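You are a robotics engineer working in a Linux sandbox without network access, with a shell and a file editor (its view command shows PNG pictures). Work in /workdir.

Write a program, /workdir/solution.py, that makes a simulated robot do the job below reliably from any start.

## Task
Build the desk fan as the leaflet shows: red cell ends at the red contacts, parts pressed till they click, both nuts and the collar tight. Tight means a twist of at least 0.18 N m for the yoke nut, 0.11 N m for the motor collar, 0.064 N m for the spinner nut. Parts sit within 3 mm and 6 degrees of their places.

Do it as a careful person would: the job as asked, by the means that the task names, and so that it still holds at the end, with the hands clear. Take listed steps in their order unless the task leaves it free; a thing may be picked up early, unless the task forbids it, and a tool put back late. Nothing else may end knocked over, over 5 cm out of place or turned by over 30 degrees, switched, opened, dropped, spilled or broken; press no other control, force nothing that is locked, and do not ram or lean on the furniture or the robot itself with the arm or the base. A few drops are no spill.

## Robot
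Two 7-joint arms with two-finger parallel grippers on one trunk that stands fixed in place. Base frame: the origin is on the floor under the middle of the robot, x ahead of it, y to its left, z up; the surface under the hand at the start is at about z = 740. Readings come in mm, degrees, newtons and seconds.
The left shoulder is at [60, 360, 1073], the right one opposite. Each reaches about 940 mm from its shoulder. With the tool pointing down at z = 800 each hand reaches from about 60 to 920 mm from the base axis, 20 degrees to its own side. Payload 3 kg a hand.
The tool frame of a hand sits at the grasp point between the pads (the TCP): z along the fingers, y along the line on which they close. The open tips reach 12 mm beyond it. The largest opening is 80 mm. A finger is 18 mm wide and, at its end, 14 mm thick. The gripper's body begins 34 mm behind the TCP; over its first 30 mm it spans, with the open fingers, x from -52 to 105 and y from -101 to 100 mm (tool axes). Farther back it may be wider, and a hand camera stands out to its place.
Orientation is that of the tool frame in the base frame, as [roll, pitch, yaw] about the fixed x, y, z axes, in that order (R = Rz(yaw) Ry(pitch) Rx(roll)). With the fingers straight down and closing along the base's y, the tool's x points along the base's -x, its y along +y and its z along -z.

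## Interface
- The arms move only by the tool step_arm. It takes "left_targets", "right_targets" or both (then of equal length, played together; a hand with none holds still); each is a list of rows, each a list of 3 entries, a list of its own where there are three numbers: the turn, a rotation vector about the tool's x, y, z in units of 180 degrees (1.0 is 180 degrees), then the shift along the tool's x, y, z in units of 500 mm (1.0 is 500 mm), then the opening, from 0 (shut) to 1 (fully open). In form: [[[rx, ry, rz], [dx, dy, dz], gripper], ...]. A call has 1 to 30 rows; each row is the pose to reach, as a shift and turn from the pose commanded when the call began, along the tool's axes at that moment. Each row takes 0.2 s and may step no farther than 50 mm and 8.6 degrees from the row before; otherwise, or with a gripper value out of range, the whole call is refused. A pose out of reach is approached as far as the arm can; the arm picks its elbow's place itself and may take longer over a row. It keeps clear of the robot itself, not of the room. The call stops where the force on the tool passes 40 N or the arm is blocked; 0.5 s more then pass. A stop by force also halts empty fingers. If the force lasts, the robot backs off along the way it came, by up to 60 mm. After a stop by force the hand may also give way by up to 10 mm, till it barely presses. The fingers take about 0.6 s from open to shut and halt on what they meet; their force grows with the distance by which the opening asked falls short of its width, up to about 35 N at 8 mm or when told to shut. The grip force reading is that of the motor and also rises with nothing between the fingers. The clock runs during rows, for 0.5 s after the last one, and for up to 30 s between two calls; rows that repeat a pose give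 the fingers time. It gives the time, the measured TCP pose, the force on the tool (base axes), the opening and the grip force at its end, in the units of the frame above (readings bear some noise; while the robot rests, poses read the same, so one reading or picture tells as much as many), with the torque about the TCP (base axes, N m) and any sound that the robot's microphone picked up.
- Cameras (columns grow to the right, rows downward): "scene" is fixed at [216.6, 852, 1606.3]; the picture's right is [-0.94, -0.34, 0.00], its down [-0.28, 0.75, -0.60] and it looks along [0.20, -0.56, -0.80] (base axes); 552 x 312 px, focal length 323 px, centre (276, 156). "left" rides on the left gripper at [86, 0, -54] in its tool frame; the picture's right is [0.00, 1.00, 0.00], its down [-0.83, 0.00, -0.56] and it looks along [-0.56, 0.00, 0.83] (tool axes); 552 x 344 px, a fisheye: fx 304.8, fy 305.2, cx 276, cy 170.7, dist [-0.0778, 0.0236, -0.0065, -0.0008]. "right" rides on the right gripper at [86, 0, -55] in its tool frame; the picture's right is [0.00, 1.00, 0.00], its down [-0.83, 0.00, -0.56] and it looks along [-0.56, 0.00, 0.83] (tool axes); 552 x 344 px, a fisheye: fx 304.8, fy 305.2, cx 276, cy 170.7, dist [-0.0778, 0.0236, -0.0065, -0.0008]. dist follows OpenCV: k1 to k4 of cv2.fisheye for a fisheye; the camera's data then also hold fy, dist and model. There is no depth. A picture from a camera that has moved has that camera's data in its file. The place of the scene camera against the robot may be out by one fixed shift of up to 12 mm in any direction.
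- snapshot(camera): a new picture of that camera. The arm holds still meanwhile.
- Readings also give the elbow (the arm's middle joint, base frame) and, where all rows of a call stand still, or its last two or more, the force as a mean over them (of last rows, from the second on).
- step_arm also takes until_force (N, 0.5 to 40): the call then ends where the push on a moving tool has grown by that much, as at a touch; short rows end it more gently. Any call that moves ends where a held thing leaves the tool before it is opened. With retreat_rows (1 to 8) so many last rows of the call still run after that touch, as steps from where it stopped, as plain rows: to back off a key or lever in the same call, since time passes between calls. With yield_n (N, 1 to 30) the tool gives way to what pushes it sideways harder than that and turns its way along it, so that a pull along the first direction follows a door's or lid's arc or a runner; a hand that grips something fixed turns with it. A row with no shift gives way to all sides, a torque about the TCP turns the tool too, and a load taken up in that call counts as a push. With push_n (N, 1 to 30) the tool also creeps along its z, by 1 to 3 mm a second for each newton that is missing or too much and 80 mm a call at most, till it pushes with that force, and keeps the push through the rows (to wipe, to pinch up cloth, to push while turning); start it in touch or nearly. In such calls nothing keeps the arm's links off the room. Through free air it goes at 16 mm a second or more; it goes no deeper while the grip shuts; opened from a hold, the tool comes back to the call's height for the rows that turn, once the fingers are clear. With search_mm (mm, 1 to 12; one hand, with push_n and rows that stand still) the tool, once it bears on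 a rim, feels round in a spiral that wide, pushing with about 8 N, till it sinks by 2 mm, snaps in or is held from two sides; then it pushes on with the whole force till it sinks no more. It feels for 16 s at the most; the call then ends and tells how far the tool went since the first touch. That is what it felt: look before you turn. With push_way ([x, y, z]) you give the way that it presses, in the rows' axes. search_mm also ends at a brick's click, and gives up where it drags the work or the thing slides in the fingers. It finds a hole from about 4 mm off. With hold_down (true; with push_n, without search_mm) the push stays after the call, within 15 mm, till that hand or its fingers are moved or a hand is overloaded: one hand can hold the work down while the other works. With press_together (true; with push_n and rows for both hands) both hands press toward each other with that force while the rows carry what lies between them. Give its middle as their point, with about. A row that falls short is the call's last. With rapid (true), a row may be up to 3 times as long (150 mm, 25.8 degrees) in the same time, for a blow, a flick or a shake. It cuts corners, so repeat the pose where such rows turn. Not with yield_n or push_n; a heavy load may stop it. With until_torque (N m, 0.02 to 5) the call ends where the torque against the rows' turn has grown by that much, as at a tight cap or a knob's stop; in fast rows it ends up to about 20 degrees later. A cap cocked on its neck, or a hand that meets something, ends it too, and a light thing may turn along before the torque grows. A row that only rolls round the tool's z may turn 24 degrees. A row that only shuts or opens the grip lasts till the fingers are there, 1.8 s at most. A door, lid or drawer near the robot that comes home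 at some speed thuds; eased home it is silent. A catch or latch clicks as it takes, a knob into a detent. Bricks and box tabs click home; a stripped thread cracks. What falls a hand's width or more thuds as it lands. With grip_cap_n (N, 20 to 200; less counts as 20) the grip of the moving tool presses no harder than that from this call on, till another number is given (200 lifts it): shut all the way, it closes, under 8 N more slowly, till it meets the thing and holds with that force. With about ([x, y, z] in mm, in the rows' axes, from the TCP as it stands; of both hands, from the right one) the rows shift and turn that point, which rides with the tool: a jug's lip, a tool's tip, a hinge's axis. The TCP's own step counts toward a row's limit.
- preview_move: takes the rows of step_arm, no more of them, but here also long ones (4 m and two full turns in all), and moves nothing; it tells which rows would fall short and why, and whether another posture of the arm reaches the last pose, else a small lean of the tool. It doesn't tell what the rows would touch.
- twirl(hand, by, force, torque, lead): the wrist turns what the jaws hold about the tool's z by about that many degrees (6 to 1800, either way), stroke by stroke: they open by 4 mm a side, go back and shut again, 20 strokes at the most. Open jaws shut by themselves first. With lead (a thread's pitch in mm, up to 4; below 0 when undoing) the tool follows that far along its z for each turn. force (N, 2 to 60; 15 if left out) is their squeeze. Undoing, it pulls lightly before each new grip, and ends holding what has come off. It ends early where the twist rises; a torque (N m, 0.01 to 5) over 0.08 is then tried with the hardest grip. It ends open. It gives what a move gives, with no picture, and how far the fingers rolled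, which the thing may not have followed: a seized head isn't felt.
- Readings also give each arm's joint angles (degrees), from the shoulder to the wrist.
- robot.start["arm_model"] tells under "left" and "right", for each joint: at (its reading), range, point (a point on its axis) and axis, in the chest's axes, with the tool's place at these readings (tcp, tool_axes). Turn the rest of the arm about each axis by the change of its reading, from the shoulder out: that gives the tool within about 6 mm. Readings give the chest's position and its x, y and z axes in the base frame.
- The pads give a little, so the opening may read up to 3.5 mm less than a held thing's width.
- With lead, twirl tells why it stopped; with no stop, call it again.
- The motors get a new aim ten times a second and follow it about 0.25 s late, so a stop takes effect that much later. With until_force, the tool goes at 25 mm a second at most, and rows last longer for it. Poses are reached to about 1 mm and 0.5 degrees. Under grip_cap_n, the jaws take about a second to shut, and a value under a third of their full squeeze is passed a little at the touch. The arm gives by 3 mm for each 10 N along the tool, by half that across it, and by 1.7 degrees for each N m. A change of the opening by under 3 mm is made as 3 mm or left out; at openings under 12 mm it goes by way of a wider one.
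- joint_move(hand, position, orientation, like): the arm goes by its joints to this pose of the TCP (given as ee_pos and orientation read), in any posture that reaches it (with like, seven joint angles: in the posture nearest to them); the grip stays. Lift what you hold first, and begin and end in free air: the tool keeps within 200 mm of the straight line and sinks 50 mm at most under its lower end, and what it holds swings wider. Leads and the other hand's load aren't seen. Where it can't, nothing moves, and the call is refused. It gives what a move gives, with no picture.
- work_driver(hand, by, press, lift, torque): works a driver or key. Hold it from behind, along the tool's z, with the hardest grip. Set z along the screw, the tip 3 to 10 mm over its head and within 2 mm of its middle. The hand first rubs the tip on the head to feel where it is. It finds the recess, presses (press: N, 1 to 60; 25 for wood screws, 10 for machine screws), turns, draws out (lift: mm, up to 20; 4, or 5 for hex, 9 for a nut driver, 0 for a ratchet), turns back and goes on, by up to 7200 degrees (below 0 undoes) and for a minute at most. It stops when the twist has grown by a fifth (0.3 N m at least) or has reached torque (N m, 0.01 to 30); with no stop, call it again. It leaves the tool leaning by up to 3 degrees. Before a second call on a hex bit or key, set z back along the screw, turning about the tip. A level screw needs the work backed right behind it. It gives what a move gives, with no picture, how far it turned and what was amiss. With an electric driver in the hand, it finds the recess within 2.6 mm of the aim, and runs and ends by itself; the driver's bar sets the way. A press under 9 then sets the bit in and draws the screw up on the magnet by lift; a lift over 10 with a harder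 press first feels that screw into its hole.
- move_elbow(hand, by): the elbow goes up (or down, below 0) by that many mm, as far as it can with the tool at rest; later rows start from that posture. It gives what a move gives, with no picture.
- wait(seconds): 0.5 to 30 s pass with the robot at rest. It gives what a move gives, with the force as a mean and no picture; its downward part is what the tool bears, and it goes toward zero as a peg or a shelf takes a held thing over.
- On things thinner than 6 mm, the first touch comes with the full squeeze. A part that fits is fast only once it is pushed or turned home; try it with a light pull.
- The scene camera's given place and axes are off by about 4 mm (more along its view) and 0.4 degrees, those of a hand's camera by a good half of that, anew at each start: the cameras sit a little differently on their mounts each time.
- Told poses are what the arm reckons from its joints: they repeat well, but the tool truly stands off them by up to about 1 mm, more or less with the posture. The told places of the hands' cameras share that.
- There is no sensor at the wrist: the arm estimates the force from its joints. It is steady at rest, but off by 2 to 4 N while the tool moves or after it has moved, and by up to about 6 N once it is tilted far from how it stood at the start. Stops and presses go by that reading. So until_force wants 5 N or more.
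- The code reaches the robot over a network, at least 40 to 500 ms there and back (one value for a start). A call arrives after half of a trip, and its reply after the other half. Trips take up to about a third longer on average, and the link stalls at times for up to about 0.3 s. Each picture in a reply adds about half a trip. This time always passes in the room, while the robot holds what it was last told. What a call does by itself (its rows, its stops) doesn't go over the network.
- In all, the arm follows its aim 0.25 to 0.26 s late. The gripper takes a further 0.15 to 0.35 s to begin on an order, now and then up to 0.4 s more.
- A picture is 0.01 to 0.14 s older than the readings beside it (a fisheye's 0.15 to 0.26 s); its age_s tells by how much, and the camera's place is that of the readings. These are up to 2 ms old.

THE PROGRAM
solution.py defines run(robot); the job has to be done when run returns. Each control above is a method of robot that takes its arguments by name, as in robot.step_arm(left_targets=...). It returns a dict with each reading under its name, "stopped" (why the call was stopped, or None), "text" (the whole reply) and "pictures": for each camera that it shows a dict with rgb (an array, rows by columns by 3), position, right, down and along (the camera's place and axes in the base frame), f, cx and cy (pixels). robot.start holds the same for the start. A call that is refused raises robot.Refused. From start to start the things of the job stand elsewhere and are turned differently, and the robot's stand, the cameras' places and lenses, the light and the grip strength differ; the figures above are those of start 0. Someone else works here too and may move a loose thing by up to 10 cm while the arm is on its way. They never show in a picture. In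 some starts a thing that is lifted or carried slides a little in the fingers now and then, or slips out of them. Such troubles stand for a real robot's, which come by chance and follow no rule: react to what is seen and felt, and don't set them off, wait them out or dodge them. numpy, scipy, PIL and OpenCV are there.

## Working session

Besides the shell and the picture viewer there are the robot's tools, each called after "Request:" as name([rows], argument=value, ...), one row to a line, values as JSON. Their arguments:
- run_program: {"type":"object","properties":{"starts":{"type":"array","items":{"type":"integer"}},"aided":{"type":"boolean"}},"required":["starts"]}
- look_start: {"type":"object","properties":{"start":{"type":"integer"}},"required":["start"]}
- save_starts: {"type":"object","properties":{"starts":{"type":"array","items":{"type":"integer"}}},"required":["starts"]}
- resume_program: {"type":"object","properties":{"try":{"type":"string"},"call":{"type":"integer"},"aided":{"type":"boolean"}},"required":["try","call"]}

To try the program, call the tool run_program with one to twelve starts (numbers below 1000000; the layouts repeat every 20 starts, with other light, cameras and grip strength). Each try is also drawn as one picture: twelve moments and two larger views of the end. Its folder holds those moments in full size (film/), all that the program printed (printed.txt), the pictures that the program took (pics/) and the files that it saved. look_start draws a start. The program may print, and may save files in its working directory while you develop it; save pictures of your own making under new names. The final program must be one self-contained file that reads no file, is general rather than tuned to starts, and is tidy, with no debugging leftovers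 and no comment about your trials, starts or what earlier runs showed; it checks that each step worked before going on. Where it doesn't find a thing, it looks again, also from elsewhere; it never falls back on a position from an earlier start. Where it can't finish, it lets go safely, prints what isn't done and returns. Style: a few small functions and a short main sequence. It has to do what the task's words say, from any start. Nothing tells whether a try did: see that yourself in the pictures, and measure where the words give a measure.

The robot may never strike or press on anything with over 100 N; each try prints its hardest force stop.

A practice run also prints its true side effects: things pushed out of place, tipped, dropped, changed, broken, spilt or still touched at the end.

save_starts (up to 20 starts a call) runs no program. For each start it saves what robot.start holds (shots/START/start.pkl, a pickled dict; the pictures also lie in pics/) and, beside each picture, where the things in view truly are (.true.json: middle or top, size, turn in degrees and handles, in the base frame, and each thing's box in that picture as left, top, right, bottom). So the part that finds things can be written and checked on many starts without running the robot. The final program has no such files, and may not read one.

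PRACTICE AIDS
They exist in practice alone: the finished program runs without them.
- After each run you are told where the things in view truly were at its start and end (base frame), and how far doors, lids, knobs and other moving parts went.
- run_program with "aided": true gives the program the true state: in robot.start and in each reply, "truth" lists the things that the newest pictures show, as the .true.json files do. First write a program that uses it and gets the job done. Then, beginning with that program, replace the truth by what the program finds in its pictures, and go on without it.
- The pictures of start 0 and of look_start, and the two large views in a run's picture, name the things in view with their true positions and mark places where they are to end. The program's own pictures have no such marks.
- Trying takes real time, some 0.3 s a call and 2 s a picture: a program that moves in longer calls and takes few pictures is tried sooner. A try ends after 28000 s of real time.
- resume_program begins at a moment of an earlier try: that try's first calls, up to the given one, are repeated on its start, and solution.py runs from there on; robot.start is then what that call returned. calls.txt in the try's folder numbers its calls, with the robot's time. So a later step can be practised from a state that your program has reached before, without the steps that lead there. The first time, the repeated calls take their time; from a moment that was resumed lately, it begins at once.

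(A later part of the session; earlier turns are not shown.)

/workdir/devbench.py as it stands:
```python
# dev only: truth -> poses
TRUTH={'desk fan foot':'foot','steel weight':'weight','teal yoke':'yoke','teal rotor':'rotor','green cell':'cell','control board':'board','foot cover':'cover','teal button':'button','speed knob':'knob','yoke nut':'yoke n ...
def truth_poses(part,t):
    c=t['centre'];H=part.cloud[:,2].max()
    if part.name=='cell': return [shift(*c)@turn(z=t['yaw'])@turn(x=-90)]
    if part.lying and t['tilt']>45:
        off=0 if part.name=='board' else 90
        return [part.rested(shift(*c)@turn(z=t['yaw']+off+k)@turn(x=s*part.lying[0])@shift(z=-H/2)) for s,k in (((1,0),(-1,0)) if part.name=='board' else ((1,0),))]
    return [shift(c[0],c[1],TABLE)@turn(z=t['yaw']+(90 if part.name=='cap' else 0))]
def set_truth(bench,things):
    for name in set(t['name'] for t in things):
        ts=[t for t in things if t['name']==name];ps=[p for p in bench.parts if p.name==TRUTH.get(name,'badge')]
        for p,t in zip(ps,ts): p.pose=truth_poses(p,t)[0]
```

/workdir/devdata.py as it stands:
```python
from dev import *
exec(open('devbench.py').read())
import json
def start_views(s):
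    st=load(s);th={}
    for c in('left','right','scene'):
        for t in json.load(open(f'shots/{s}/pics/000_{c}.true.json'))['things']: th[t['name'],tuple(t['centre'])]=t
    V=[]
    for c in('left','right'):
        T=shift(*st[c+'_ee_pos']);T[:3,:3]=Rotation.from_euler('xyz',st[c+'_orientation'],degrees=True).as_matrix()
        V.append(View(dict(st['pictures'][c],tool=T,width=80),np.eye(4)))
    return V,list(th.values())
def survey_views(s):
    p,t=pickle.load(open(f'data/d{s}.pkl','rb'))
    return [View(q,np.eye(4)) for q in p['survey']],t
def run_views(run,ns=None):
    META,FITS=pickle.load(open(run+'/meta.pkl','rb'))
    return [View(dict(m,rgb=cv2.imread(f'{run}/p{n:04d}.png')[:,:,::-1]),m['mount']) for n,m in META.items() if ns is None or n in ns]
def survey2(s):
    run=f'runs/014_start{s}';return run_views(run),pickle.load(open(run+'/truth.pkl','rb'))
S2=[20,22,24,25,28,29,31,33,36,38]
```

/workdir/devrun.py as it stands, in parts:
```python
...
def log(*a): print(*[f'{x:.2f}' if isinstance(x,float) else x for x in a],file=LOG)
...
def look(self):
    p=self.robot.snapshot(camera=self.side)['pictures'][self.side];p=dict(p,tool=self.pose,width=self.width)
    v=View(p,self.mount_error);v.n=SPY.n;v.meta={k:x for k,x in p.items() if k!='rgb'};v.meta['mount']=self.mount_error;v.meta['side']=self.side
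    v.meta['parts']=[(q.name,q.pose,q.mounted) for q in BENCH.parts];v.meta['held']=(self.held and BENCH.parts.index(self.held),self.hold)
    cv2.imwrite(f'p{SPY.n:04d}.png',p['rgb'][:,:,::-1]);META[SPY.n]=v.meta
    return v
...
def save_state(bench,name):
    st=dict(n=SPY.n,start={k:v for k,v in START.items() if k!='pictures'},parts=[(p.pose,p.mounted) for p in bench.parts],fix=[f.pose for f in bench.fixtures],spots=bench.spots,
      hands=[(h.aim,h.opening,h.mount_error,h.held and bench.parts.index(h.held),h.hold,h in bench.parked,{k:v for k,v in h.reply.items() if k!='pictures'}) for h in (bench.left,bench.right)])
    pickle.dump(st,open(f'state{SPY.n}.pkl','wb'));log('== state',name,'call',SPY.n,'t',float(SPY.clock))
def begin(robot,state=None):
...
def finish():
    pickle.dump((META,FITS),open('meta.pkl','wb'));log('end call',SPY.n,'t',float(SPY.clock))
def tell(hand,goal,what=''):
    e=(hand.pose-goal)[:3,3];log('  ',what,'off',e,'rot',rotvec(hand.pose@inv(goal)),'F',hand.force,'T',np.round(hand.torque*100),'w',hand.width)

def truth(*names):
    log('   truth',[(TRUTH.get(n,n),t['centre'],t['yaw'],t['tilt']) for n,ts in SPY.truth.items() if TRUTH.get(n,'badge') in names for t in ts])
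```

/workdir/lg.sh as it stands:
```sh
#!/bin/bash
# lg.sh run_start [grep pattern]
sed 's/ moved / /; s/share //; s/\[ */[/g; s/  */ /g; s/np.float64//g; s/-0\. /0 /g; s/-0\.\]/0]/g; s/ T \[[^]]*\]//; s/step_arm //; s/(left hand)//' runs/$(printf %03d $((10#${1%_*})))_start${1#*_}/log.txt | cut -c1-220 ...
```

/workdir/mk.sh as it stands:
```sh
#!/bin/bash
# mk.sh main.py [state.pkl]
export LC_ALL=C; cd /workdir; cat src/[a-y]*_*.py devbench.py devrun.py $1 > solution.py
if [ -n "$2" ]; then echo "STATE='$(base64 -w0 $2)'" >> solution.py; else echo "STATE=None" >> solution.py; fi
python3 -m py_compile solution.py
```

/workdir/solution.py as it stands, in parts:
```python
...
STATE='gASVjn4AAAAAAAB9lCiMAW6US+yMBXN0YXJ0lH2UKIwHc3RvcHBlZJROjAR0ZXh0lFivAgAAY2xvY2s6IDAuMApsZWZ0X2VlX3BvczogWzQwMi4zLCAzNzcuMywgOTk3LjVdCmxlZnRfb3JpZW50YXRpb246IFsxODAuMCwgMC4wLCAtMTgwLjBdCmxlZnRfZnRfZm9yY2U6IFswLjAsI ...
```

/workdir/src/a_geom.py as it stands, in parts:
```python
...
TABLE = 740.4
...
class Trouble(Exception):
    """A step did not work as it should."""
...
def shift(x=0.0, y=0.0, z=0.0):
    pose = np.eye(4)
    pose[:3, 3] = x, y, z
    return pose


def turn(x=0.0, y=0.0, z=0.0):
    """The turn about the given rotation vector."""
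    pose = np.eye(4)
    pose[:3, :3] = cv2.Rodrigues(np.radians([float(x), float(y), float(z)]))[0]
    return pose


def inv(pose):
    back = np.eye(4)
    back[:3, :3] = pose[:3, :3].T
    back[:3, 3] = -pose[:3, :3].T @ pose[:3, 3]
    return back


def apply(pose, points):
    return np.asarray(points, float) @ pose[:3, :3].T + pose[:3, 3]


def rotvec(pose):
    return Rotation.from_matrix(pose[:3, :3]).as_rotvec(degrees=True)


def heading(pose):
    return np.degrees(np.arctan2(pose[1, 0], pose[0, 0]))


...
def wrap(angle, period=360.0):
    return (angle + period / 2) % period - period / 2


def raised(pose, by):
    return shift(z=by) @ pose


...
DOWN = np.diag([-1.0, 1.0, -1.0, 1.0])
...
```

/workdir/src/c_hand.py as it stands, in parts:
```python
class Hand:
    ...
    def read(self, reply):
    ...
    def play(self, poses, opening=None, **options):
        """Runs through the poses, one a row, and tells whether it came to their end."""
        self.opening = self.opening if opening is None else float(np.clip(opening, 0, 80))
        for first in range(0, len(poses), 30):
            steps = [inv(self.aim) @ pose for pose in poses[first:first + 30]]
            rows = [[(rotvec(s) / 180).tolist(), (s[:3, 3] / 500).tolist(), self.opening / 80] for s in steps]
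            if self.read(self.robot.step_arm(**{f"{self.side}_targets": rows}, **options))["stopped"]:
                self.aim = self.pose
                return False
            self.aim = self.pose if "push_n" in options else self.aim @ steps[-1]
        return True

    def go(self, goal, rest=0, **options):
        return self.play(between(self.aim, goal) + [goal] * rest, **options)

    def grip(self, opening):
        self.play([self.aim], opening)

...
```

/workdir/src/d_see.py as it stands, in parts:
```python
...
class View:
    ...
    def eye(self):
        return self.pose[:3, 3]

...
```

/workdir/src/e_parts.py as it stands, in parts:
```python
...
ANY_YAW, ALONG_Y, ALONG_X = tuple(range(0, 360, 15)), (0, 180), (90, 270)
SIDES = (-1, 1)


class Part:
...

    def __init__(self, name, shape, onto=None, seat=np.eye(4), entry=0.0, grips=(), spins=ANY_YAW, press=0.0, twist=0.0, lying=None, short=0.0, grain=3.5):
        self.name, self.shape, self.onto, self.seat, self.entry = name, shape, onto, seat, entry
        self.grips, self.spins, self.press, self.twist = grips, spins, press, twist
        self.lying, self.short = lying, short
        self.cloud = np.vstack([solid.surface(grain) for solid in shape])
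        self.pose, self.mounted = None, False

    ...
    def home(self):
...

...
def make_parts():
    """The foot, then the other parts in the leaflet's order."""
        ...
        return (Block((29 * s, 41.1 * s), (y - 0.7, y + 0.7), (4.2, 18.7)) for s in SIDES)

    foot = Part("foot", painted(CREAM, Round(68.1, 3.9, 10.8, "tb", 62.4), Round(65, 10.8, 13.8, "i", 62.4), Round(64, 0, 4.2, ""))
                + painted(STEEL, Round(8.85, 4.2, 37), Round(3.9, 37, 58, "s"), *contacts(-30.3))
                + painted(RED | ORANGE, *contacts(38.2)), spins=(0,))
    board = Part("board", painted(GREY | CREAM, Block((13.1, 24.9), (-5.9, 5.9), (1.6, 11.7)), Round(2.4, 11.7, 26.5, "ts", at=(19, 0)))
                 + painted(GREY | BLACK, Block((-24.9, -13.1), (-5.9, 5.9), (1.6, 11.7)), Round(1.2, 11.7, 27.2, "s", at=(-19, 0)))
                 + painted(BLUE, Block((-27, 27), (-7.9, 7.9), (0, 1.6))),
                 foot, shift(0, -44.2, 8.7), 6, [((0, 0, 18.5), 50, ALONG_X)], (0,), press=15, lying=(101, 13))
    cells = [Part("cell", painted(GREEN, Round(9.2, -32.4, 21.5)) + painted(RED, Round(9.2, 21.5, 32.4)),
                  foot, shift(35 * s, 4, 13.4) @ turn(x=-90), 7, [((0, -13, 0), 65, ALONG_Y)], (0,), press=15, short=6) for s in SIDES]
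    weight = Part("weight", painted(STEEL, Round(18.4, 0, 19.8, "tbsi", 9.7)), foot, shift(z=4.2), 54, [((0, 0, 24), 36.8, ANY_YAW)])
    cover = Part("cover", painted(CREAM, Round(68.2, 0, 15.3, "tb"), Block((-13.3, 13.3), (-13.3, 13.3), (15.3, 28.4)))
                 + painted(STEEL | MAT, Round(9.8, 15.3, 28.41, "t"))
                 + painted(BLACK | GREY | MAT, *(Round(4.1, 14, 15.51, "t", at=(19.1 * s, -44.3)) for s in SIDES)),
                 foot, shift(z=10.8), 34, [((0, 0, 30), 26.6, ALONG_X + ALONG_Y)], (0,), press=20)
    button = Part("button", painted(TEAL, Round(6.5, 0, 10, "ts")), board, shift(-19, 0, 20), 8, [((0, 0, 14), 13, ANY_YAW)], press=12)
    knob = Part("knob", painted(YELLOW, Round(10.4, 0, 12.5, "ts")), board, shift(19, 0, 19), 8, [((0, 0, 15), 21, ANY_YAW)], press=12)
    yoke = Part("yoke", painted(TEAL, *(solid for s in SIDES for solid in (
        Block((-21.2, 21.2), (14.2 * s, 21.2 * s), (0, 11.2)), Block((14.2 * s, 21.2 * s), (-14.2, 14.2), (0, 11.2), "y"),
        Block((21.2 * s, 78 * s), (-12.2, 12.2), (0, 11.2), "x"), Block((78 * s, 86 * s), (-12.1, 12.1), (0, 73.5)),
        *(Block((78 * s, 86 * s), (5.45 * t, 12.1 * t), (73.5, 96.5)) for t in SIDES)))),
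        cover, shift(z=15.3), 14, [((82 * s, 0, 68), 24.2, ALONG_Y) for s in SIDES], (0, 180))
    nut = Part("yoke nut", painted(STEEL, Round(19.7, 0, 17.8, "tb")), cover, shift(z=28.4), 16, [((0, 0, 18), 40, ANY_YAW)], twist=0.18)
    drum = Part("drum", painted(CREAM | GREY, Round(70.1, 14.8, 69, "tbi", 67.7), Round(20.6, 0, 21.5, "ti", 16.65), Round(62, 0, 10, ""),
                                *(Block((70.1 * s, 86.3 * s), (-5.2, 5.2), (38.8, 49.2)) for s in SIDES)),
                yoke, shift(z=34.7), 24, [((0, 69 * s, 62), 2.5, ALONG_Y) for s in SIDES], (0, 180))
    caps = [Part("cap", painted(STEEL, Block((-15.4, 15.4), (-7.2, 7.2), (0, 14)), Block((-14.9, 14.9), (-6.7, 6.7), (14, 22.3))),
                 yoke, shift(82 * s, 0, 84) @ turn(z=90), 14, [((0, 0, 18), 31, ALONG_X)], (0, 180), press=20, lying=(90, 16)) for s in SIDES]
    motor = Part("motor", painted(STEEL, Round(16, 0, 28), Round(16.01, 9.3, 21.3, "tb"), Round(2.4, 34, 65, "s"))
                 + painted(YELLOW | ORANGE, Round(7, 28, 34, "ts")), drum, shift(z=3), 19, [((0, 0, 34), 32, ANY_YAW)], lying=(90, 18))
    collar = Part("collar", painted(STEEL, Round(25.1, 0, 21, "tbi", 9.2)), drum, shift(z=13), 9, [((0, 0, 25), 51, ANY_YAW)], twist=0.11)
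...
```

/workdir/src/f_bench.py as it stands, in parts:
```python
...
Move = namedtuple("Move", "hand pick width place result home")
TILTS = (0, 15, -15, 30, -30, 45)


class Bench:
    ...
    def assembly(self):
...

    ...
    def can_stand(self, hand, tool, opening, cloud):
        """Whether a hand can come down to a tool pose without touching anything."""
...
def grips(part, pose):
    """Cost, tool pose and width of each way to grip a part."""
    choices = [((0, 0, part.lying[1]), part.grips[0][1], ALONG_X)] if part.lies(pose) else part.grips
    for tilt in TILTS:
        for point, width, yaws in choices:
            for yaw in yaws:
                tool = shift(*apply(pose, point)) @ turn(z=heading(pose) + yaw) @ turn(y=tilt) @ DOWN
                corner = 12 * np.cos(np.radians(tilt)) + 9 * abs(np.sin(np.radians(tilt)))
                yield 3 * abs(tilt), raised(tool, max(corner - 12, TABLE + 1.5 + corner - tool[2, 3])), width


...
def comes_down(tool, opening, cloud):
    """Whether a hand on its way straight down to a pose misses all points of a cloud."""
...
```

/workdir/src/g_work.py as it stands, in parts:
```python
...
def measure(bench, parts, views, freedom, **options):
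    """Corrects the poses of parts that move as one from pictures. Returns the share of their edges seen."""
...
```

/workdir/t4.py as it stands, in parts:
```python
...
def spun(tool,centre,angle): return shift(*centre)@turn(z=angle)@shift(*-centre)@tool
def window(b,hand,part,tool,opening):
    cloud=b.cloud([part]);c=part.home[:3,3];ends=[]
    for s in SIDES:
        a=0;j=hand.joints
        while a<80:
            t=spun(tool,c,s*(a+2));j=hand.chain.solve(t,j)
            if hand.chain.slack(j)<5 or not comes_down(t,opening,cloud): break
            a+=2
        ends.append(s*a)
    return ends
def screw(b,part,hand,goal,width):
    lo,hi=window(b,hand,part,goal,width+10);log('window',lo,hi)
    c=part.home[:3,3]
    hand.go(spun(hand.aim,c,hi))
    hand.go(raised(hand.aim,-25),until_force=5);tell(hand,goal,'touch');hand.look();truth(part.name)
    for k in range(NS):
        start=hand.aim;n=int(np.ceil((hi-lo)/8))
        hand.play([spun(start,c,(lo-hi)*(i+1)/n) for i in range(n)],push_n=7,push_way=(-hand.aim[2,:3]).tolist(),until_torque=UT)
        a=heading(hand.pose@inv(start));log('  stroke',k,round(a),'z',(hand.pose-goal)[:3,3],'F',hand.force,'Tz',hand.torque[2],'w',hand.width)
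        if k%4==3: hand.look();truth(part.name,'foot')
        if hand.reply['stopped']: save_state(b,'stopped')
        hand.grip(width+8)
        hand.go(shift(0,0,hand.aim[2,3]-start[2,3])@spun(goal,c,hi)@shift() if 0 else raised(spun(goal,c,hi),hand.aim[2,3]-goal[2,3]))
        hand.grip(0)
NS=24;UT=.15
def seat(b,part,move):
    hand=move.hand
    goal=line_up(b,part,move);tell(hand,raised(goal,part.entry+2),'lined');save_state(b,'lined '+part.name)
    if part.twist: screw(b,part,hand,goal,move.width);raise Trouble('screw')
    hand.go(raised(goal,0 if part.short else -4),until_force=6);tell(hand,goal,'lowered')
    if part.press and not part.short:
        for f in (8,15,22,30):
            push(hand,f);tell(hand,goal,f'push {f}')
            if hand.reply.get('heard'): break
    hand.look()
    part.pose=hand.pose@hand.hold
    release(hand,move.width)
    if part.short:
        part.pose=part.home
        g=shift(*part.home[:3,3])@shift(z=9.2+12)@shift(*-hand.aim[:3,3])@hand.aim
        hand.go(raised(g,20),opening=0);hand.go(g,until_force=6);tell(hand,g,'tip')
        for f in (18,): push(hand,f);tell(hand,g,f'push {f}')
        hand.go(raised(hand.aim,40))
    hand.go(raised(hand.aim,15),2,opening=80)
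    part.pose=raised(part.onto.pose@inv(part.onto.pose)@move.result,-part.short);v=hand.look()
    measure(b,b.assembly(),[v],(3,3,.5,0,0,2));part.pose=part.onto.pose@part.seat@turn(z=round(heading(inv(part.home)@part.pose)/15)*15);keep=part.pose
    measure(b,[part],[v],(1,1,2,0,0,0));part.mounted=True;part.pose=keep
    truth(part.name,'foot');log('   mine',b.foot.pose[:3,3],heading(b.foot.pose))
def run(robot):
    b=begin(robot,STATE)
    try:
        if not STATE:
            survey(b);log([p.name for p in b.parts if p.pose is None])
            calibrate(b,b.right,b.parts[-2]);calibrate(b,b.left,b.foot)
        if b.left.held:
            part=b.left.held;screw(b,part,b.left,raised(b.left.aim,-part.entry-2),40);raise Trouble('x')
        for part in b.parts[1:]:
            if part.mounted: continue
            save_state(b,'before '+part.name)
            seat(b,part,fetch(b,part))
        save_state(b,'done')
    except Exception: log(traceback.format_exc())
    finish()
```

Request:
resume_program(try="015_start29", call=236, aided=true)

```text
start 29: the program ran to its end; ended at 553 s after 105 calls; force stops 0; side effects: desk nut is still touched; picture: runs/016_start29/film.png
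truly, at the start (base frame, mm): desk fan foot middle [517.0, 248.0, 769.0], turned 174.0 degrees; steel weight middle [355.0, 576.0, 750.0], turned -66.0 degrees; teal yoke middle [419.0, 659.0, 789.0], turned 177.0 degrees; teal rotor middle [386.0, 34.0, 752.0], turned -90.0 degrees; green cell middle [344.0, 326.0, 754.0], turned -91.0 degrees; green cell middle [343.0, 282.0, 754.0], turned -91.0 degrees; control board middle [310.0, 194.0, 746.0], turned 32.0 degrees; foot cover middle [377.0, 448.0, 755.0], turned -101.0 degrees; teal button middle [431.0, 138.0, 745.0], turned 74.0 degrees; speed knob middle [364.0, -174.0, 746.0], turned -61.0 degrees; yoke nut middle [398.0, -109.0, 749.0], turned -88.0 degrees; fan drum middle [569.0, 441.0, 774.0], turned -89.0 degrees; pivot cap middle [663.0, -26.0, 747.0], turned 158.0 degrees; pivot cap middle [380.0, 200.0, 747.0], turned 7.0 degrees; fan motor middle [549.0, -206.0, 756.0], turned 62.0 degrees; motor collar middle [597.0, -100.0, 750.0], turned -124.0 degrees
truly, at the end (base frame, mm): desk fan foot middle [516.0, 250.0, 769.0], turned 177.0 degrees; teal yoke middle [516.0, 250.0, 819.0], turned 178.0 degrees; teal rotor middle [386.0, 34.0, 752.0], turned -90.0 degrees; control board middle [519.0, 294.0, 764.0], turned 177.0 degrees; foot cover middle [516.0, 250.0, 767.0], turned 176.0 degrees; teal button middle [431.0, 157.0, 745.0], turned 176.0 degrees; speed knob middle [500.0, 295.0, 777.0], turned 115.0 degrees; yoke nut middle [516.0, 250.0, 797.0], turned 157.0 degrees; fan drum middle [569.0, 441.0, 774.0], turned -89.0 degrees; pivot cap middle [663.0, -26.0, 747.0], turned 158.0 degrees; pivot cap middle [380.0, 200.0, 747.0], turned 7.0 degrees; fan motor middle [549.0, -206.0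, 756.0], turned 62.0 degrees; motor collar middle [597.0, -100.0, 750.0], turned -124.0 degrees; spinner nut middle [286.0, -88.0, 746.0], turned -92.0 degrees; fan guard middle [556.0, 37.0, 752.0], turned -2.0 degrees; hub cap middle [287.0, 50.0, 746.0], turned 67.0 degrees
```

```bash
cd /workdir; ./lg.sh 16_29 | head -70
```

```text
window -16 4
 # 238 {'stopped': 'row 1 : touch'}
 touch off [0.1 -0.2 6.9] rot [0. 0 3.8] F [-0.7 1.5 1.4] w 39.00
 truth [('yoke nut', [517.0, 250.0, 798.0], 164.0, 0)]
 # 240 {'stopped': 'row 3 : the torque grew by the amount asked'}
 stroke 0 -13 z [0. -0.4 6.9] F [-1.6 0.7 1. ] Tz 0.12 w 39.00
== state stopped call 240 t 410.00
 stroke 1 -20 z [-0.1 -0.1 7. ] F [-3.2 2.5 8.2] Tz 0.12 w 40.00
 # 248 {'stopped': 'row 3 : the torque grew by the amount asked'}
 stroke 2 -11 z [0. -0.4 3.9] F [-1.2 0.9 -1.6] Tz 0.11 w 39.20
== state stopped call 248 t 422.10
 stroke 3 -20 z [-0.2 -0.3 3.4] F [-2.6 2.4 6.7] Tz 0.11 w 40.20
 truth [('foot', [517.0, 250.0, 769.0], 175.0, 0), ('yoke nut', [517.0, 250.0, 798.0], 100.0, 0)]
 # 257 {'stopped': 'row 3 : the torque grew by the amount asked'}
 stroke 4 -15 z [0.2 -0.2 0.4] F [-0.1 0.8 0.9] Tz 0.26 w 39.50
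== state stopped call 257 t 434.60
 # 261 {'stopped': 'row 3 : the torque grew by the amount asked'}
 stroke 5 -19 z [0.1 0 0.3] F [-0.4 1.6 1. ] Tz 0.26 w 40.20
== state stopped call 261 t 440.60
 stroke 6 -20 z [0. 0.1 0.3] F [-3.7 1.5 9.1] Tz 0.14 w 40.00
 # 269 {'stopped': 'row 3 : the torque grew by the amount asked'}
 stroke 7 -20 z [-0.2 -0.1 -2.5] F [-0.1 -0.2 -1.2] Tz 0.25 w 39.50
 truth [('foot', [517.0, 250.0, 769.0], 175.0, 0), ('yoke nut', [517.0, 250.0, 798.0], 26.0, 0)]
== state stopped call 270 t 452.90
 stroke 8 -20 z [-0.2 -0.2 -2.9] F [-3.3 0.9 7.1] Tz 0.17 w 40.50
 stroke 9 -20 z [-0.3 -0.3 -5.8] F [-3. 1.1 7.4] Tz 0.10 w 40.00
 # 282 {'stopped': 'row 2 : the torque grew by the amount asked'}
 stroke 10 -3 z [1. -0.7 -5.7] F [-0.2 2.4 -0.6] Tz 0.31 w 39.50
== state stopped call 282 t 471.30
 # 286 {'stopped': 'row 3 : the torque grew by the amount asked'}
 stroke 11 -17 z [0. -0.3 -5.6] F [-0.6 0.9 0. ] Tz 0.12 w 39.20
 truth [('foot', [517.0, 250.0, 769.0], 175.0, 0), ('yoke nut', [517.0, 250.0, 798.0], -34.0, 0)]
== state stopped call 287 t 477.00
 # 291 {'stopped': 'row 3 : the torque grew by the amount asked'}
 stroke 12 -5 z [-0.1 -0.1 -5.6] F [-0.6 0.8 -0.9] Tz 0.05 w 40.50
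== state stopped call 291 t 482.90
 stroke 13 -20 z [-0.2 0 -5.7] F [-5.1 1.6 8.2] Tz 0.13 w 40.20
 # 299 {'stopped': 'row 3 : the torque grew by the amount asked'}
 stroke 14 -18 z [-0.1 -0.8 -5.6] F [0.2 0.3 -2.1] Tz 0.02 w 40.20
== state stopped call 299 t 494.80
 stroke 15 -20 z [-0.1 -0.2 -5.5] F [-2.9 1.1 7.8] Tz 0.07 w 39.20
 truth [('foot', [517.0, 250.0, 769.0], 175.0, 0), ('yoke nut', [517.0, 250.0, 798.0], -96.0, 0)]
 # 308 {'stopped': 'row 3 : the torque grew by the amount asked'}
 stroke 16 -12 z [-0.4 -0.2 -5.7] F [-0.7 0.9 0.1] Tz 0.07 w 40.20
== state stopped call 308 t 507.40
 # 312 {'stopped': 'row 3 : the torque grew by the amount asked'}
 stroke 17 -11 z [-0.3 -0.2 -5.7] F [-0.2 -0.4 -0.7] Tz 0.07 w 39.20
== state stopped call 312 t 513.00
 # 316 {'stopped': 'row 3 : the torque grew by the amount asked'}
 stroke 18 -12 z [0. -0.5 -5.7] F [-1.4 -1.3 -1.2] Tz 0.15 w 40.20
== state stopped call 316 t 518.80
 stroke 19 -20 z [0.2 -0.6 -5.6] F [-2.8 0.2 7.1] Tz 0.17 w 40.00
 truth [('foot', [516.0, 250.0, 769.0], 177.0, 0), ('yoke nut', [516.0, 250.0, 797.0], -149.0, 0)]
 # 325 {'stopped': 'row 3 : the torque grew by the amount asked'}
 stroke 20 -9 z [-0.3 0.4 -5.8] F [-0.9 0.7 -1.1] Tz 0.19 w 40.50
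== state stopped call 325 t 530.60
 # 329 {'stopped': 'row 3 : the torque grew by the amount asked'}
 stroke 21 -15 z [-0.2 0.2 -5.8] F [0.2 1.2 -0.9] Tz 0.05 w 40.20
== state stopped call 329 t 536.20
 stroke 22 -20 z [-0.2 0.1 -5.8] F [-4. 4.5 8.2] Tz 0.10 w 40.00
 # 337 {'stopped': 'row 3 : the torque grew by the amount asked'}
 stroke 23 -9 z [0.3 -0.7 -5.6] F [0. 0.6 -0.1] Tz 0.09 w 39.50
 truth [('foot', [516.0, 250.0, 769.0], 177.0, 0), ('yoke nut', [516.0, 250.0, 797.0], 158.0, 0)]
== state stopped call 338 t 548.20
Traceback (most recent call last):
 File "solution.py", line 1178, in run
 part=b.left.held;screw(b,part,b.left,raised(b.left.aim,-part.entry-2),40);raise Trouble('x')
 ^^^^^^^^^^^^^^^^^^
<run_path>.Trouble: x
end call 341 t 552.70
```

```bash
cd /workdir; python3 - <<'E'
s=open('src/e_parts.py').read()
s=s.replace("short=0.0, grain=3.5):","short=0.0, grain=3.5,\n                 tilts=TILTS):").replace("self.lying, self.short = lying, short","self.lying, self.short, self.tilts = lying, short, tilts")
s=s.replace("SIDES = (-1, 1)\n","SIDES, TILTS = (-1, 1), (0, 15, -15, 30, -30, 45)\n").replace("twist=0.18)","twist=0.18, tilts=(30,))")
open('src/e_parts.py','w').write(s)
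s=open('src/f_bench.py').read()
s=s.replace("TILTS = (0, 15, -15, 30, -30, 45)\n","").replace("for tilt in TILTS:","for tilt in part.tilts:")
open('src/f_bench.py','w').write(s)
s=open('t4.py').read()
a=s.index('def window');b=s.index('def seat')
s=s[:a]+'''def window(b,hand,part,tool,opening):
    cloud=b.cloud([part]);c=part.home[:3,3]
    free=[b.can_stand(hand,spun(tool,c,a),opening,cloud) for a in range(-180,180,4)]
    log(''.join('.#'[f] for f in free),hand.joints)
    lab,n=ndimage.label(free);k=np.flatnonzero(lab==lab[45]) if lab[45] else np.flatnonzero(lab==1+np.bincount(lab)[1:].argmax())
    return k[0]*4-180,k[-1]*4-180
def screw(b,part,hand,goal,width):
    lo,hi=window(b,hand,part,goal,width+10);log('window',lo,hi)
    c=part.home[:3,3]
    def arc(start,by): n=int(np.ceil(abs(by)/8));return [spun(start,c,by*(i+1)/n) for i in range(n)]
    hand.play(arc(hand.aim,hi))
    hand.go(raised(hand.aim,-25),until_force=5);tell(hand,goal,'touch');hand.look();truth(part.name)
    hand.go(raised(hand.aim,-1.5))
    for k in range(NS):
        start=hand.aim;p0=hand.pose;A=arc(start,lo-hi)
        hand.play(A+[A[-1]]*2);t1=hand.torque[2]
        a=heading(hand.pose@inv(p0));e=(hand.pose-A[-1])[:3,3];F=hand.force;w=hand.width
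        hand.grip(width+8);t2=hand.torque[2];hand.look()
        log('  stroke',k,round(a),e,'F',F,'Tz',t1,t2,'w',w,[(t['centre'],t['yaw']) for n in ('yoke nut','desk fan foot') for t in SPY.truth[n]])
        save_state(b,'stroke')
        if k==0: hand.go(spun(goal,c,lo))
        hand.play(arc(hand.aim,hi-lo))
        hand.grip(0)
NS=22
'''+s[b:]
s=s.replace('''        if b.left.held:
            part=b.left.held;screw(b,part,b.left,raised(b.left.aim,-part.entry-2),40);raise Trouble('x')
''','').replace("            if part.mounted: continue\n","            if part.mounted: continue\n            if part.name=='yoke nut': b.parts[5].seat=shift(z=12.3);m=raised(np.eye(4),TABLE+.3-b.foot.pose[2,3]);[setattr(p,'pose',m@p.pose if p.name not in('cover','yoke') else raised(m@p.pose,1.5)) for p in b.assembly()]\n")
open('t4.py','w').write(s)
E
./mk.sh t4.py runs/015_start29/state225.pkl
```

```text
(no output)
```

Request:
resume_program(try="015_start29", call=225, aided=true)

```text
start 29: the program ran to its end; ended at 458 s after 58 calls; force stops 0; side effects: none; picture: runs/017_start29/film.png
truly, at the start (base frame, mm): desk fan foot middle [517.0, 248.0, 769.0], turned 174.0 degrees; steel weight middle [355.0, 576.0, 750.0], turned -66.0 degrees; teal yoke middle [419.0, 659.0, 789.0], turned 177.0 degrees; teal rotor middle [386.0, 34.0, 752.0], turned -90.0 degrees; green cell middle [344.0, 326.0, 754.0], turned -91.0 degrees; green cell middle [343.0, 282.0, 754.0], turned -91.0 degrees; control board middle [310.0, 194.0, 746.0], turned 32.0 degrees; foot cover middle [377.0, 448.0, 755.0], turned -101.0 degrees; teal button middle [431.0, 138.0, 745.0], turned 74.0 degrees; speed knob middle [364.0, -174.0, 746.0], turned -61.0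 degrees; yoke nut middle [398.0, -109.0, 749.0], turned -88.0 degrees; fan drum middle [569.0, 441.0, 774.0], turned -89.0 degrees; pivot cap middle [663.0, -26.0, 747.0], turned 158.0 degrees; pivot cap middle [380.0, 200.0, 747.0], turned 7.0 degrees; fan motor middle [549.0, -206.0, 756.0], turned 62.0 degrees; motor collar middle [597.0, -100.0, 750.0], turned -124.0 degrees
truly, at the end (base frame, mm): desk fan foot middle [516.0, 249.0, 769.0], turned 175.0 degrees; teal yoke middle [516.0, 249.0, 819.0], turned 174.0 degrees; teal rotor middle [386.0, 34.0, 752.0], turned -90.0 degrees; control board middle [520.0, 293.0, 764.0], turned 176.0 degrees; foot cover middle [516.0, 249.0, 767.0], turned 175.0 degrees; teal button middle [431.0, 157.0, 745.0], turned 176.0 degrees; speed knob middle [501.0, 294.0, 777.0], turned 114.0 degrees; yoke nut middle [516.0, 249.0, 798.0], turned -172.0 degrees; fan drum middle [569.0, 441.0, 774.0], turned -89.0 degrees; pivot cap middle [663.0, -26.0, 747.0], turned 158.0 degrees; pivot cap middle [380.0, 200.0, 747.0], turned 7.0 degrees; fan motor middle [549.0, -206.0, 756.0], turned 62.0 degrees; motor collar middle [597.0, -100.0, 750.0], turned -124.0 degrees; spinner nut middle [286.0, -88.0, 746.0], turned -92.0 degrees; fan guard middle [556.0, 37.0, 752.0], turned -2.0 degrees; hub cap middle [287.0, 50.0, 746.0], turned 67.0 degrees
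```

```bash
cd /workdir; ./lg.sh 17_29 | grep -v '== state stroke' | head -60
```

```text
== state before yoke nut call 225 t 0.00
yoke nut left tilt 30 30 True plan 0.05 [516.6 248.9 802.3]
 fit 227 yoke nut 1 0.70 [-2.8 2.3 0 ] [0. 0. 0]
 width 39.00
 fit 234 yoke nut 1 0.78 [-0.8 0 0.6] [0. 0.7 0. ]
 fit 234 foot 9 0.64 [0.2 0.4 0.8] [0. 0. -1.4]
 lined off [0.1 -0.4 -0.4] rot [0.3 -0.2 0.4] F [-1.9 -0.7 -1.4] w 39.00
== state lined yoke nut call 236 t 405.40
#...........................................##.............................##............# [8.5 15.9 2.3 141.8 -98.2 17.5 -50.2]
window -4 0
 # 237 {'stopped': 'row 1 : touch'}
 touch off [0.1 0.2 6.2] rot [0.3 -0.2 0.4] F [-0.1 1.2 0.3] w 39.00
 truth [('yoke nut', [516.0, 249.0, 798.0], -139.0, 0)]
 stroke 0 -4 [0 -0.1 1.4] F [-1.2 2.8 2.5] Tz 0.04 0.05 w 39.00 [([516.0, 249.0, 798.0], -143.0), ([516.0, 249.0, 769.0], 176.0)]
 stroke 1 -4 [0.3 0. -0.1] F [-1.1 -0.4 -1.2] Tz 0.21 0.23 w 39.00 [([517.0, 249.0, 798.0], -147.0), ([517.0, 249.0, 769.0], 176.0)]
 stroke 2 -4 [0.4 -0.4 -0.2] F [-1.2 -0.2 -1.3] Tz 0.19 0.19 w 39.50 [([517.0, 249.0, 798.0], -150.0), ([517.0, 249.0, 769.0], 175.0)]
 stroke 3 -4 [0.5 -0.5 -0.2] F [-1.7 0.1 -0.5] Tz 0.13 0.13 w 40.00 [([517.0, 249.0, 798.0], -154.0), ([517.0, 249.0, 769.0], 175.0)]
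 stroke 4 -4 [0.3 -0.4 -0.3] F [0. -1.5 -0.3] Tz 0.17 0.20 w 40.20 [([517.0, 249.0, 798.0], -158.0), ([517.0, 249.0, 769.0], 175.0)]
 stroke 5 -4 [0.4 -0.4 -0.4] F [-1.4 0.5 -1.6] Tz 0.02 0.03 w 40.20 [([516.0, 249.0, 798.0], -162.0), ([516.0, 249.0, 769.0], 175.0)]
 stroke 6 -4 [0.6 -0.4 -0.4] F [-0.2 -1.3 0.4] Tz 0.17 0.19 w 40.00 [([517.0, 249.0, 798.0], -167.0), ([517.0, 249.0, 769.0], 175.0)]
 stroke 7 -4 [0.2 -0.5 0 ] F [-0.4 -0.2 -1.6] Tz 0.14 0.16 w 39.50 [([517.0, 249.0, 798.0], -170.0), ([517.0, 249.0, 769.0], 175.0)]
 stroke 8 -1 [-0.3 -0.4 0.1] F [-3. 0.1 -1.3] Tz 0.09 0.05 w 39.00 [([516.0, 249.0, 798.0], -172.0), ([516.0, 249.0, 769.0], 175.0)]
Traceback (most recent call last):
 File "solution.py", line 1180, in run
 seat(b,part,fetch(b,part))
 ~~~~^^^^^^^^^^^^^^^^^^^^^^
 File "solution.py", line 1150, in seat
 if part.twist: screw(b,part,hand,goal,move.width);raise Trouble('screw')
 ~~~~~^^^^^^^^^^^^^^^^^^^^^^^^^^^^^
 File "solution.py", line 1144, in screw
 hand.play(arc(hand.aim,hi-lo))
 ~~~~~~~~~^^^^^^^^^^^^^^^^^^^^^
 File "solution.py", line 192, in play
 rows = [[(rotvec(s) / 180).tolist(), (s[:3, 3] / 500).tolist(), self.opening / 80] for s in steps]
 ~~~~~~^^^
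 File "solution.py", line 48, in rotvec
 return Rotation.from_matrix(pose[:3, :3]).as_rotvec(degrees=True)
 ~~~~~~~~~~~~~~~~~~~~^^^^^^^^^^^^^^
 File "scipy/spatial/transform/_rotation.pyx", line 1143, in scipy.spatial.transform._rotation.Rotation.from_matrix
ValueError: Non-positive determinant (left-handed or null coordinate frame) in rotation matrix 0: [[0. 0 0.]
 [0 0. 0]
 [0. 0 0.]].
end call 283 t 457.70
```

```bash
cd /workdir; python3 - <<'E'
s=open('src/c_hand.py').read()
s=s.replace('self.aim = self.pose if "push_n" in options else self.aim @ steps[-1]','self.aim = self.pose if "push_n" in options else shift(*last[:3, 3]) @ turn(*rotvec(last))')
s=s.replace("            steps = [inv(self.aim) @ pose for pose in poses[first:first + 30]]\n","            steps, last = [inv(self.aim) @ pose for pose in poses[first:first + 30]], poses[first:first + 30][-1]\n")
open('src/c_hand.py','w').write(s)
s=open('src/e_parts.py').read()
s=s.replace("foot, shift(z=10.8), 34","foot, shift(z=12.2), 32").replace("board, shift(19, 0, 19)","board, shift(19, 0, 21.3)").replace("board, shift(-19, 0, 20)","board, shift(-19, 0, 21.7)").replace("foot, shift(0, -44.2, 8.7)","foot, shift(0, -44.2, 9.4)").replace("foot, shift(z=4.2), 54","foot, shift(z=5.2), 53").replace("cover, shift(z=15.3), 14","cover, shift(z=16), 14")
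open('src/e_parts.py','w').write(s)
E
cat > /tmp/s.py <<'E'
import sys;sys.path.insert(0,'/workdir')
from devdata import *
P=make_parts();P[0].pose=shift(500,200,TABLE)
for p in P[1:]: p.pose=p.home
nut=P[9];cloud=np.vstack([apply(p.pose,p.cloud) for p in P[:9]])
for h in (18,21,24,27):
  for tilt in (0,10,14,17,20,24):
    corner = 12 * np.cos(np.radians(tilt)) + 9 * abs(np.sin(np.radians(tilt)))
    print(h,tilt,''.join('.#'[comes_down(raised(nut.pose@turn(z=a)@turn(y=tilt)@DOWN,h+corner-12),48,cloud)] for a in range(-90,270,4)))
E
python3 /tmp/s.py
```

```text
18 0 .......##########............##########.............##########............##########......
18 10 .........########............########.................########............########........
18 14 ..........##########################...................##########################.........
18 17 ...........######............######.....................######............######..........
18 20 ............#####............#####.......................#####............#####...........
18 24 .............####............####.........................####............####............
21 0 .......##########............##########.............##########............##########......
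21 10 .........########............########.................########............########........
21 14 ..........##########################...................##########################.........
21 17 ...........######............######.....................######............######..........
21 20 ............#####............#####.......................#####............#####...........
21 24 .............####............####.........................####............####............
24 0 .......##########............##########.............##########............##########......
24 10 .........############################.................############################........
24 14 ..........##########################...................##########################.........
24 17 ..........#######.....##.....#######...................#######.....##.....#######.........
24 20 ...........######............######.....................######............######..........
24 24 ............#####............#####.......................#####............#####...........
27 0 .......##########............##########.............##########............##########......
27 10 .........############################.................############################........
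27 14 ..........##########################...................##########################.........
27 17 ..........#######..#..##..#..#######...................#######..#..##..#..#######.........
27 20 ...........######............######.....................######............######..........
27 24 ............#####............#####.......................#####............#####...........
```

```bash
cd /workdir; sed -i 's/\[((0, 0, 18), 40, ANY_YAW)\], twist=0.18, tilts=(30,))/[((0, 0, 22), 40, ANY_YAW)], twist=0.18, tilts=(13,))/' src/e_parts.py
python3 - <<'E'
s=open('t4.py').read()
s=s.replace("if part.name=='yoke nut': b.parts[5].seat=shift(z=12.3);m=","if part.name=='yoke nut': m=").replace("else raised(m@p.pose,1.5))","else raised(m@p.pose,1.4+.7*(p.name=='yoke')))")
s=s.replace("lo,hi=window(b,hand,part,goal,width+10)","lo,hi=window(b,hand,part,goal,width+8)")
open('t4.py','w').write(s)
E
./mk.sh t4.py runs/015_start29/state225.pkl
```

```text
(no output)
```

Request:
resume_program(try="015_start29", call=225, aided=true)

```text
start 29: the program ran to its end; ended at 608 s after 126 calls; force stops 0; side effects: desk nut is still touched; desk yoke is still touched; picture: runs/018_start29/film.png
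truly, at the start (base frame, mm): desk fan foot middle [517.0, 248.0, 769.0], turned 174.0 degrees; steel weight middle [355.0, 576.0, 750.0], turned -66.0 degrees; teal yoke middle [419.0, 659.0, 789.0], turned 177.0 degrees; teal rotor middle [386.0, 34.0, 752.0], turned -90.0 degrees; green cell middle [344.0, 326.0, 754.0], turned -91.0 degrees; green cell middle [343.0, 282.0, 754.0], turned -91.0 degrees; control board middle [310.0, 194.0, 746.0], turned 32.0 degrees; foot cover middle [377.0, 448.0, 755.0], turned -101.0 degrees; teal button middle [431.0, 138.0, 745.0], turned 74.0 degrees; speed knob middle [364.0, -174.0, 746.0], turned -61.0 degrees; yoke nut middle [398.0, -109.0, 749.0], turned -88.0 degrees; fan drum middle [569.0, 441.0, 774.0], turned -89.0 degrees; pivot cap middle [663.0, -26.0, 747.0], turned 158.0 degrees; pivot cap middle [380.0, 200.0, 747.0], turned 7.0 degrees; fan motor middle [549.0, -206.0, 756.0], turned 62.0 degrees; motor collar middle [597.0, -100.0, 750.0], turned -124.0 degrees
truly, at the end (base frame, mm): desk fan foot middle [513.0, 247.0, 769.0], turned 165.0 degrees; teal yoke middle [513.0, 246.0, 819.0], turned 167.0 degrees; teal rotor middle [386.0, 34.0, 752.0], turned -90.0 degrees; control board middle [524.0, 289.0, 764.0], turned 166.0 degrees; foot cover middle [513.0, 247.0, 767.0], turned 165.0 degrees; teal button middle [431.0, 157.0, 745.0], turned 176.0 degrees; speed knob middle [506.0, 294.0, 778.0], turned 104.0 degrees; yoke nut middle [513.0, 247.0, 793.0], turned 112.0 degrees; fan drum middle [569.0, 441.0, 774.0], turned -89.0 degrees; pivot cap middle [663.0, -26.0, 747.0], turned 158.0 degrees; pivot cap middle [380.0, 200.0, 747.0], turned 7.0 degrees; fan motor middle [549.0, -206.0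, 756.0], turned 62.0 degrees; motor collar middle [597.0, -100.0, 750.0], turned -124.0 degrees; spinner nut middle [286.0, -88.0, 746.0], turned -92.0 degrees; fan guard middle [556.0, 37.0, 752.0], turned -2.0 degrees; hub cap middle [287.0, 50.0, 746.0], turned 67.0 degrees
```

```bash
cd /workdir; ./lg.sh 18_29 | grep -v '== state stroke' | sed 's/\.0\b//g' | head -50
```

```text
== state before yoke nut call 225 t 0.00
yoke nut left tilt 13 13 True plan 0.04 [516.6 248.9 805. ]
 fit 227 yoke nut 1 0.70 [-2.7 2.3 -0.2] [0. 0 0]
 width 38.80
 fit 234 yoke nut 1 0.38 [0.9 0 0.2] [0 1.2 0 ]
 fit 234 foot 9 0.76 [-0.2 0.7 0. ] [0. 0. -1.4]
 lined off [0.5 0.2 0.8] rot [0.1 0. -0.2] F [0.8 -1. 2. ] w 38.50
== state lined yoke nut call 236 t 405.40
##################..........................###################..................######### [-8.7 15.9 16.9 149. -24. 4.7 -170.1]
window -4 68
 # 238 {'stopped': 'row 1 : touch'}
 touch off [-0.1 -0.6 11.6] rot [0. -0.2 68.1] F [0. 0.9 1.8] w 38.50
 truth [('yoke nut', [515, 249, 798], -117, 0)]
 stroke 0 -72 [-0.5 -1.4 1.3] F [-2.9 -1.8 3.8] Tz 0.13 0.14 w 38.50 [([515, 249, 798], 170), ([515, 249, 769], 175)]
 stroke 1 -72 [-0.9 -0.7 0 ] F [-1. -0.3 -0.7] Tz 0.07 0.00 w 40.00 [([515, 249, 798], 97), ([515, 249, 769], 174)]
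 stroke 2 -72 [-0.3 -1.3 0.3] F [1.2 -0.8 -1.1] Tz 0.07 0.12 w 39.50 [([515, 249, 798], 25), ([515, 249, 769], 174)]
 stroke 3 -72 [-0.4 -1.4 0 ] F [-3.4 -1.9 -2. ] Tz 0.13 0.06 w 39.50 [([515, 248, 797], -48), ([515, 248, 769], 173)]
 stroke 4 -72 [-0.3 -0.4 -0.6] F [-3.1 0.9 -0.5] Tz 0.07 0.13 w 40.00 [([516, 249, 797], -120), ([516, 249, 769], 172)]
 stroke 5 -72 [-0.7 -0.9 0 ] F [-3.2 0.5 -1. ] Tz 0.19 0.19 w 39.00 [([516, 248, 797], 167), ([516, 248, 769], 171)]
 stroke 6 -72 [-0.2 -0.5 -0.8] F [-1.7 0.3 -0.6] Tz 0.09 0.10 w 40.00 [([515, 249, 797], 95), ([515, 249, 769], 169)]
 stroke 7 -72 [-1. -1.2 -0.5] F [-4.5 0.9 -2. ] Tz 0.10 -0.05 w 39.00 [([515, 249, 797], 23), ([515, 249, 769], 168)]
 stroke 8 -72 [-0.4 -1.2 -0.8] F [-1.7 1.7 -0.4] Tz 0.13 0.15 w 40.00 [([515, 249, 796], -50), ([515, 249, 769], 168)]
 stroke 9 -72 [-0.1 -0.9 -1. ] F [-2.4 0.2 -0.9] Tz 0.15 0.06 w 39.80 [([516, 249, 796], -122), ([516, 249, 769], 167)]
 stroke 10 -72 [-0.9 -1.2 -0.9] F [-0.4 0.3 -0.9] Tz 0.10 -0.02 w 39.00 [([516, 248, 796], 167), ([516, 248, 769], 167)]
 stroke 11 -72 [-1. -1.7 -0.9] F [-3.1 0.7 -0.9] Tz 0.07 0.24 w 40.00 [([515, 248, 796], 95), ([515, 248, 769], 167)]
 stroke 12 -72 [-0.8 -1.6 -0.9] F [-3.2 -0.6 -0.8] Tz 0.03 0.02 w 39.20 [([514, 248, 795], 23), ([514, 248, 769], 166)]
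 stroke 13 -72 [-0.8 -1.8 -1.1] F [-2.6 0. 0.2] Tz 0.06 0.12 w 39.80 [([514, 248, 795], -48), ([514, 248, 769], 165)]
 stroke 14 -72 [-0.4 -2. -1.2] F [-2.3 -3.1 -1.8] Tz -0.03 -0.06 w 40.00 [([514, 248, 795], -120), ([514, 248, 769], 165)]
 stroke 15 -72 [-0.9 -1.7 -1. ] F [0.2 -0.5 -0.5] Tz 0.01 0.10 w 39.00 [([515, 248, 795], 170), ([515, 248, 769], 164)]
 stroke 16 -72 [-0.4 -1.6 -1.4] F [-0.4 0. -1.2] Tz 0.01 0.03 w 40.00 [([515, 248, 794], 99), ([515, 248, 769], 163)]
 stroke 17 -72 [-0.8 -1.4 -1.5] F [-0.6 -1.2 -1.7] Tz 0.15 0.06 w 40.00 [([514, 249, 794], 29), ([514, 249, 769], 163)]
 stroke 18 -72 [-0.5 -2. -1.4] F [0.1 -1.5 -0.4] Tz 0.08 0.07 w 39.00 [([514, 248, 794], -41), ([514, 248, 769], 165)]
 stroke 19 -72 [-0.3 -1.6 -1.6] F [-0.8 0.1 -0.9] Tz 0.09 0.01 w 40.00 [([514, 248, 794], -111), ([514, 248, 769], 164)]
 stroke 20 -72 [-1.1 -1.6 -2. ] F [-0.6 -0.3 -1. ] Tz 0.04 -0.03 w 39.80 [([514, 248, 793], 179), ([514, 248, 769], 162)]
 stroke 21 -72 [-0.9 -2.5 -1.4] F [-1.4 -2.3 -0.5] Tz 0.07 0.10 w 39.00 [([513, 248, 793], 110), ([513, 248, 769], 163)]
Traceback (most recent call last):
 File "solution.py", line 1180, in run
 seat(b,part,fetch(b,part))
 ~~~~^^^^^^^^^^^^^^^^^^^^^^
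 File "solution.py", line 1150, in seat
 if part.twist: screw(b,part,hand,goal,move.width);raise Trouble('screw')
 ^^^^^^^^^^^^^^^^^^^^^^
<run_path>.Trouble: screw
end call 351 t 607.50
```

```bash
cd /workdir
ls runs/018_start29/state* | tail -2; cat > t5.py <<'E'
exec_=0
def spun(tool,centre,angle): return shift(*centre)@turn(z=angle)@shift(*-centre)@tool
def arc(start,c,by): n=int(np.ceil(abs(by)/8));return [spun(start,c,by*(i+1)/n) for i in range(n)]
def window(b,hand,part,tool,opening):
    cloud=b.cloud([part]);c=part.home[:3,3]
    free=[comes_down(spun(tool,c,a),opening,cloud) for a in range(-120,120,3)]
    lab,n=ndimage.label(free);ks=np.flatnonzero(lab);k=np.flatnonzero(lab==lab[ks[np.abs(ks-40).argmin()]])
    return k[0]*3-120,k[-1]*3-120
def tr(): return [(t['centre'],t['yaw']) for n in ('yoke nut','desk fan foot') for t in SPY.truth[n]]
def run(robot):
    b=begin(robot,STATE);hand=b.left;part=b.parts[9];hand.held=None
    try:
        v=hand.look();c=b.foot.pose[:3,3];m=shift(513,248,0)@turn(z=163-heading(b.foot.pose))@shift(-c[0],-c[1],0)
        for p in b.assembly(): p.pose=m@p.pose
        for k in range(16):
            y0=heading(b.foot.pose);measure(b,b.assembly(),[hand.look()],(2,2,0,0,0,4),reaches=(12,8,5,3,2));c=part.home[:3,3]
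            log(tr(),b.foot.pose[:3,3],heading(b.foot.pose))
            if k and abs(wrap(heading(b.foot.pose)-y0))>8: break
            tool=shift(*(c+[0,0,24]-hand.aim[:3,3]))@hand.aim
            lo,hi=window(b,hand,part,tool,48);lo,hi=0,min(hi-3,72) 
            hand.play(arc(tool,c,hi));hand.grip(0);A=arc(hand.aim,c,-hi)
            hand.play(A+[A[-1]]*2);t1=hand.torque[2];F=hand.force
            hand.grip(48);log('stroke',hi,F,t1,hand.torque[2])
        save_state(b,'seated')
    except Exception: log(traceback.format_exc())
    finish()
E
./mk.sh t5.py $(ls runs/018_start29/state* | tail -1)
```

```text
runs/018_start29/state344.pkl
runs/018_start29/state349.pkl
```

Request:
resume_program(try="018_start29", call=349, aided=true)

```text
start 29: the program ran to its end; ended at 749 s after 81 calls; force stops 0; side effects: desk yoke is still touched; picture: runs/019_start29/film.png
truly, at the start (base frame, mm): desk fan foot middle [517.0, 248.0, 769.0], turned 174.0 degrees; steel weight middle [355.0, 576.0, 750.0], turned -66.0 degrees; teal yoke middle [419.0, 659.0, 789.0], turned 177.0 degrees; teal rotor middle [386.0, 34.0, 752.0], turned -90.0 degrees; green cell middle [344.0, 326.0, 754.0], turned -91.0 degrees; green cell middle [343.0, 282.0, 754.0], turned -91.0 degrees; control board middle [310.0, 194.0, 746.0], turned 32.0 degrees; foot cover middle [377.0, 448.0, 755.0], turned -101.0 degrees; teal button middle [431.0, 138.0, 745.0], turned 74.0 degrees; speed knob middle [364.0, -174.0, 746.0], turned -61.0 degrees; yoke nut middle [398.0, -109.0, 749.0], turned -88.0 degrees; fan drum middle [569.0, 441.0, 774.0], turned -89.0 degrees; pivot cap middle [663.0, -26.0, 747.0], turned 158.0 degrees; pivot cap middle [380.0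, 200.0, 747.0], turned 7.0 degrees; fan motor middle [549.0, -206.0, 756.0], turned 62.0 degrees; motor collar middle [597.0, -100.0, 750.0], turned -124.0 degrees
truly, at the end (base frame, mm): desk fan foot middle [493.0, 227.0, 769.0], turned 88.0 degrees; teal yoke middle [493.0, 227.0, 819.0], turned 90.0 degrees; teal rotor middle [386.0, 34.0, 752.0], turned -90.0 degrees; control board middle [537.0, 225.0, 764.0], turned 89.0 degrees; foot cover middle [493.0, 227.0, 767.0], turned 88.0 degrees; teal button middle [431.0, 157.0, 745.0], turned 176.0 degrees; speed knob middle [537.0, 244.0, 777.0], turned 26.0 degrees; yoke nut middle [493.0, 227.0, 791.0], turned 70.0 degrees; fan drum middle [569.0, 441.0, 774.0], turned -89.0 degrees; pivot cap middle [663.0, -26.0, 747.0], turned 158.0 degrees; pivot cap middle [380.0, 200.0, 747.0], turned 7.0 degrees; fan motor middle [549.0, -206.0, 756.0], turned 62.0 degrees; motor collar middle [597.0, -100.0, 750.0], turned -124.0 degrees; spinner nut middle [286.0, -88.0, 746.0], turned -92.0 degrees; fan guard middle [556.0, 37.0, 752.0], turned -2.0 degrees; hub cap middle [287.0, 50.0, 746.0], turned 67.0 degrees
```

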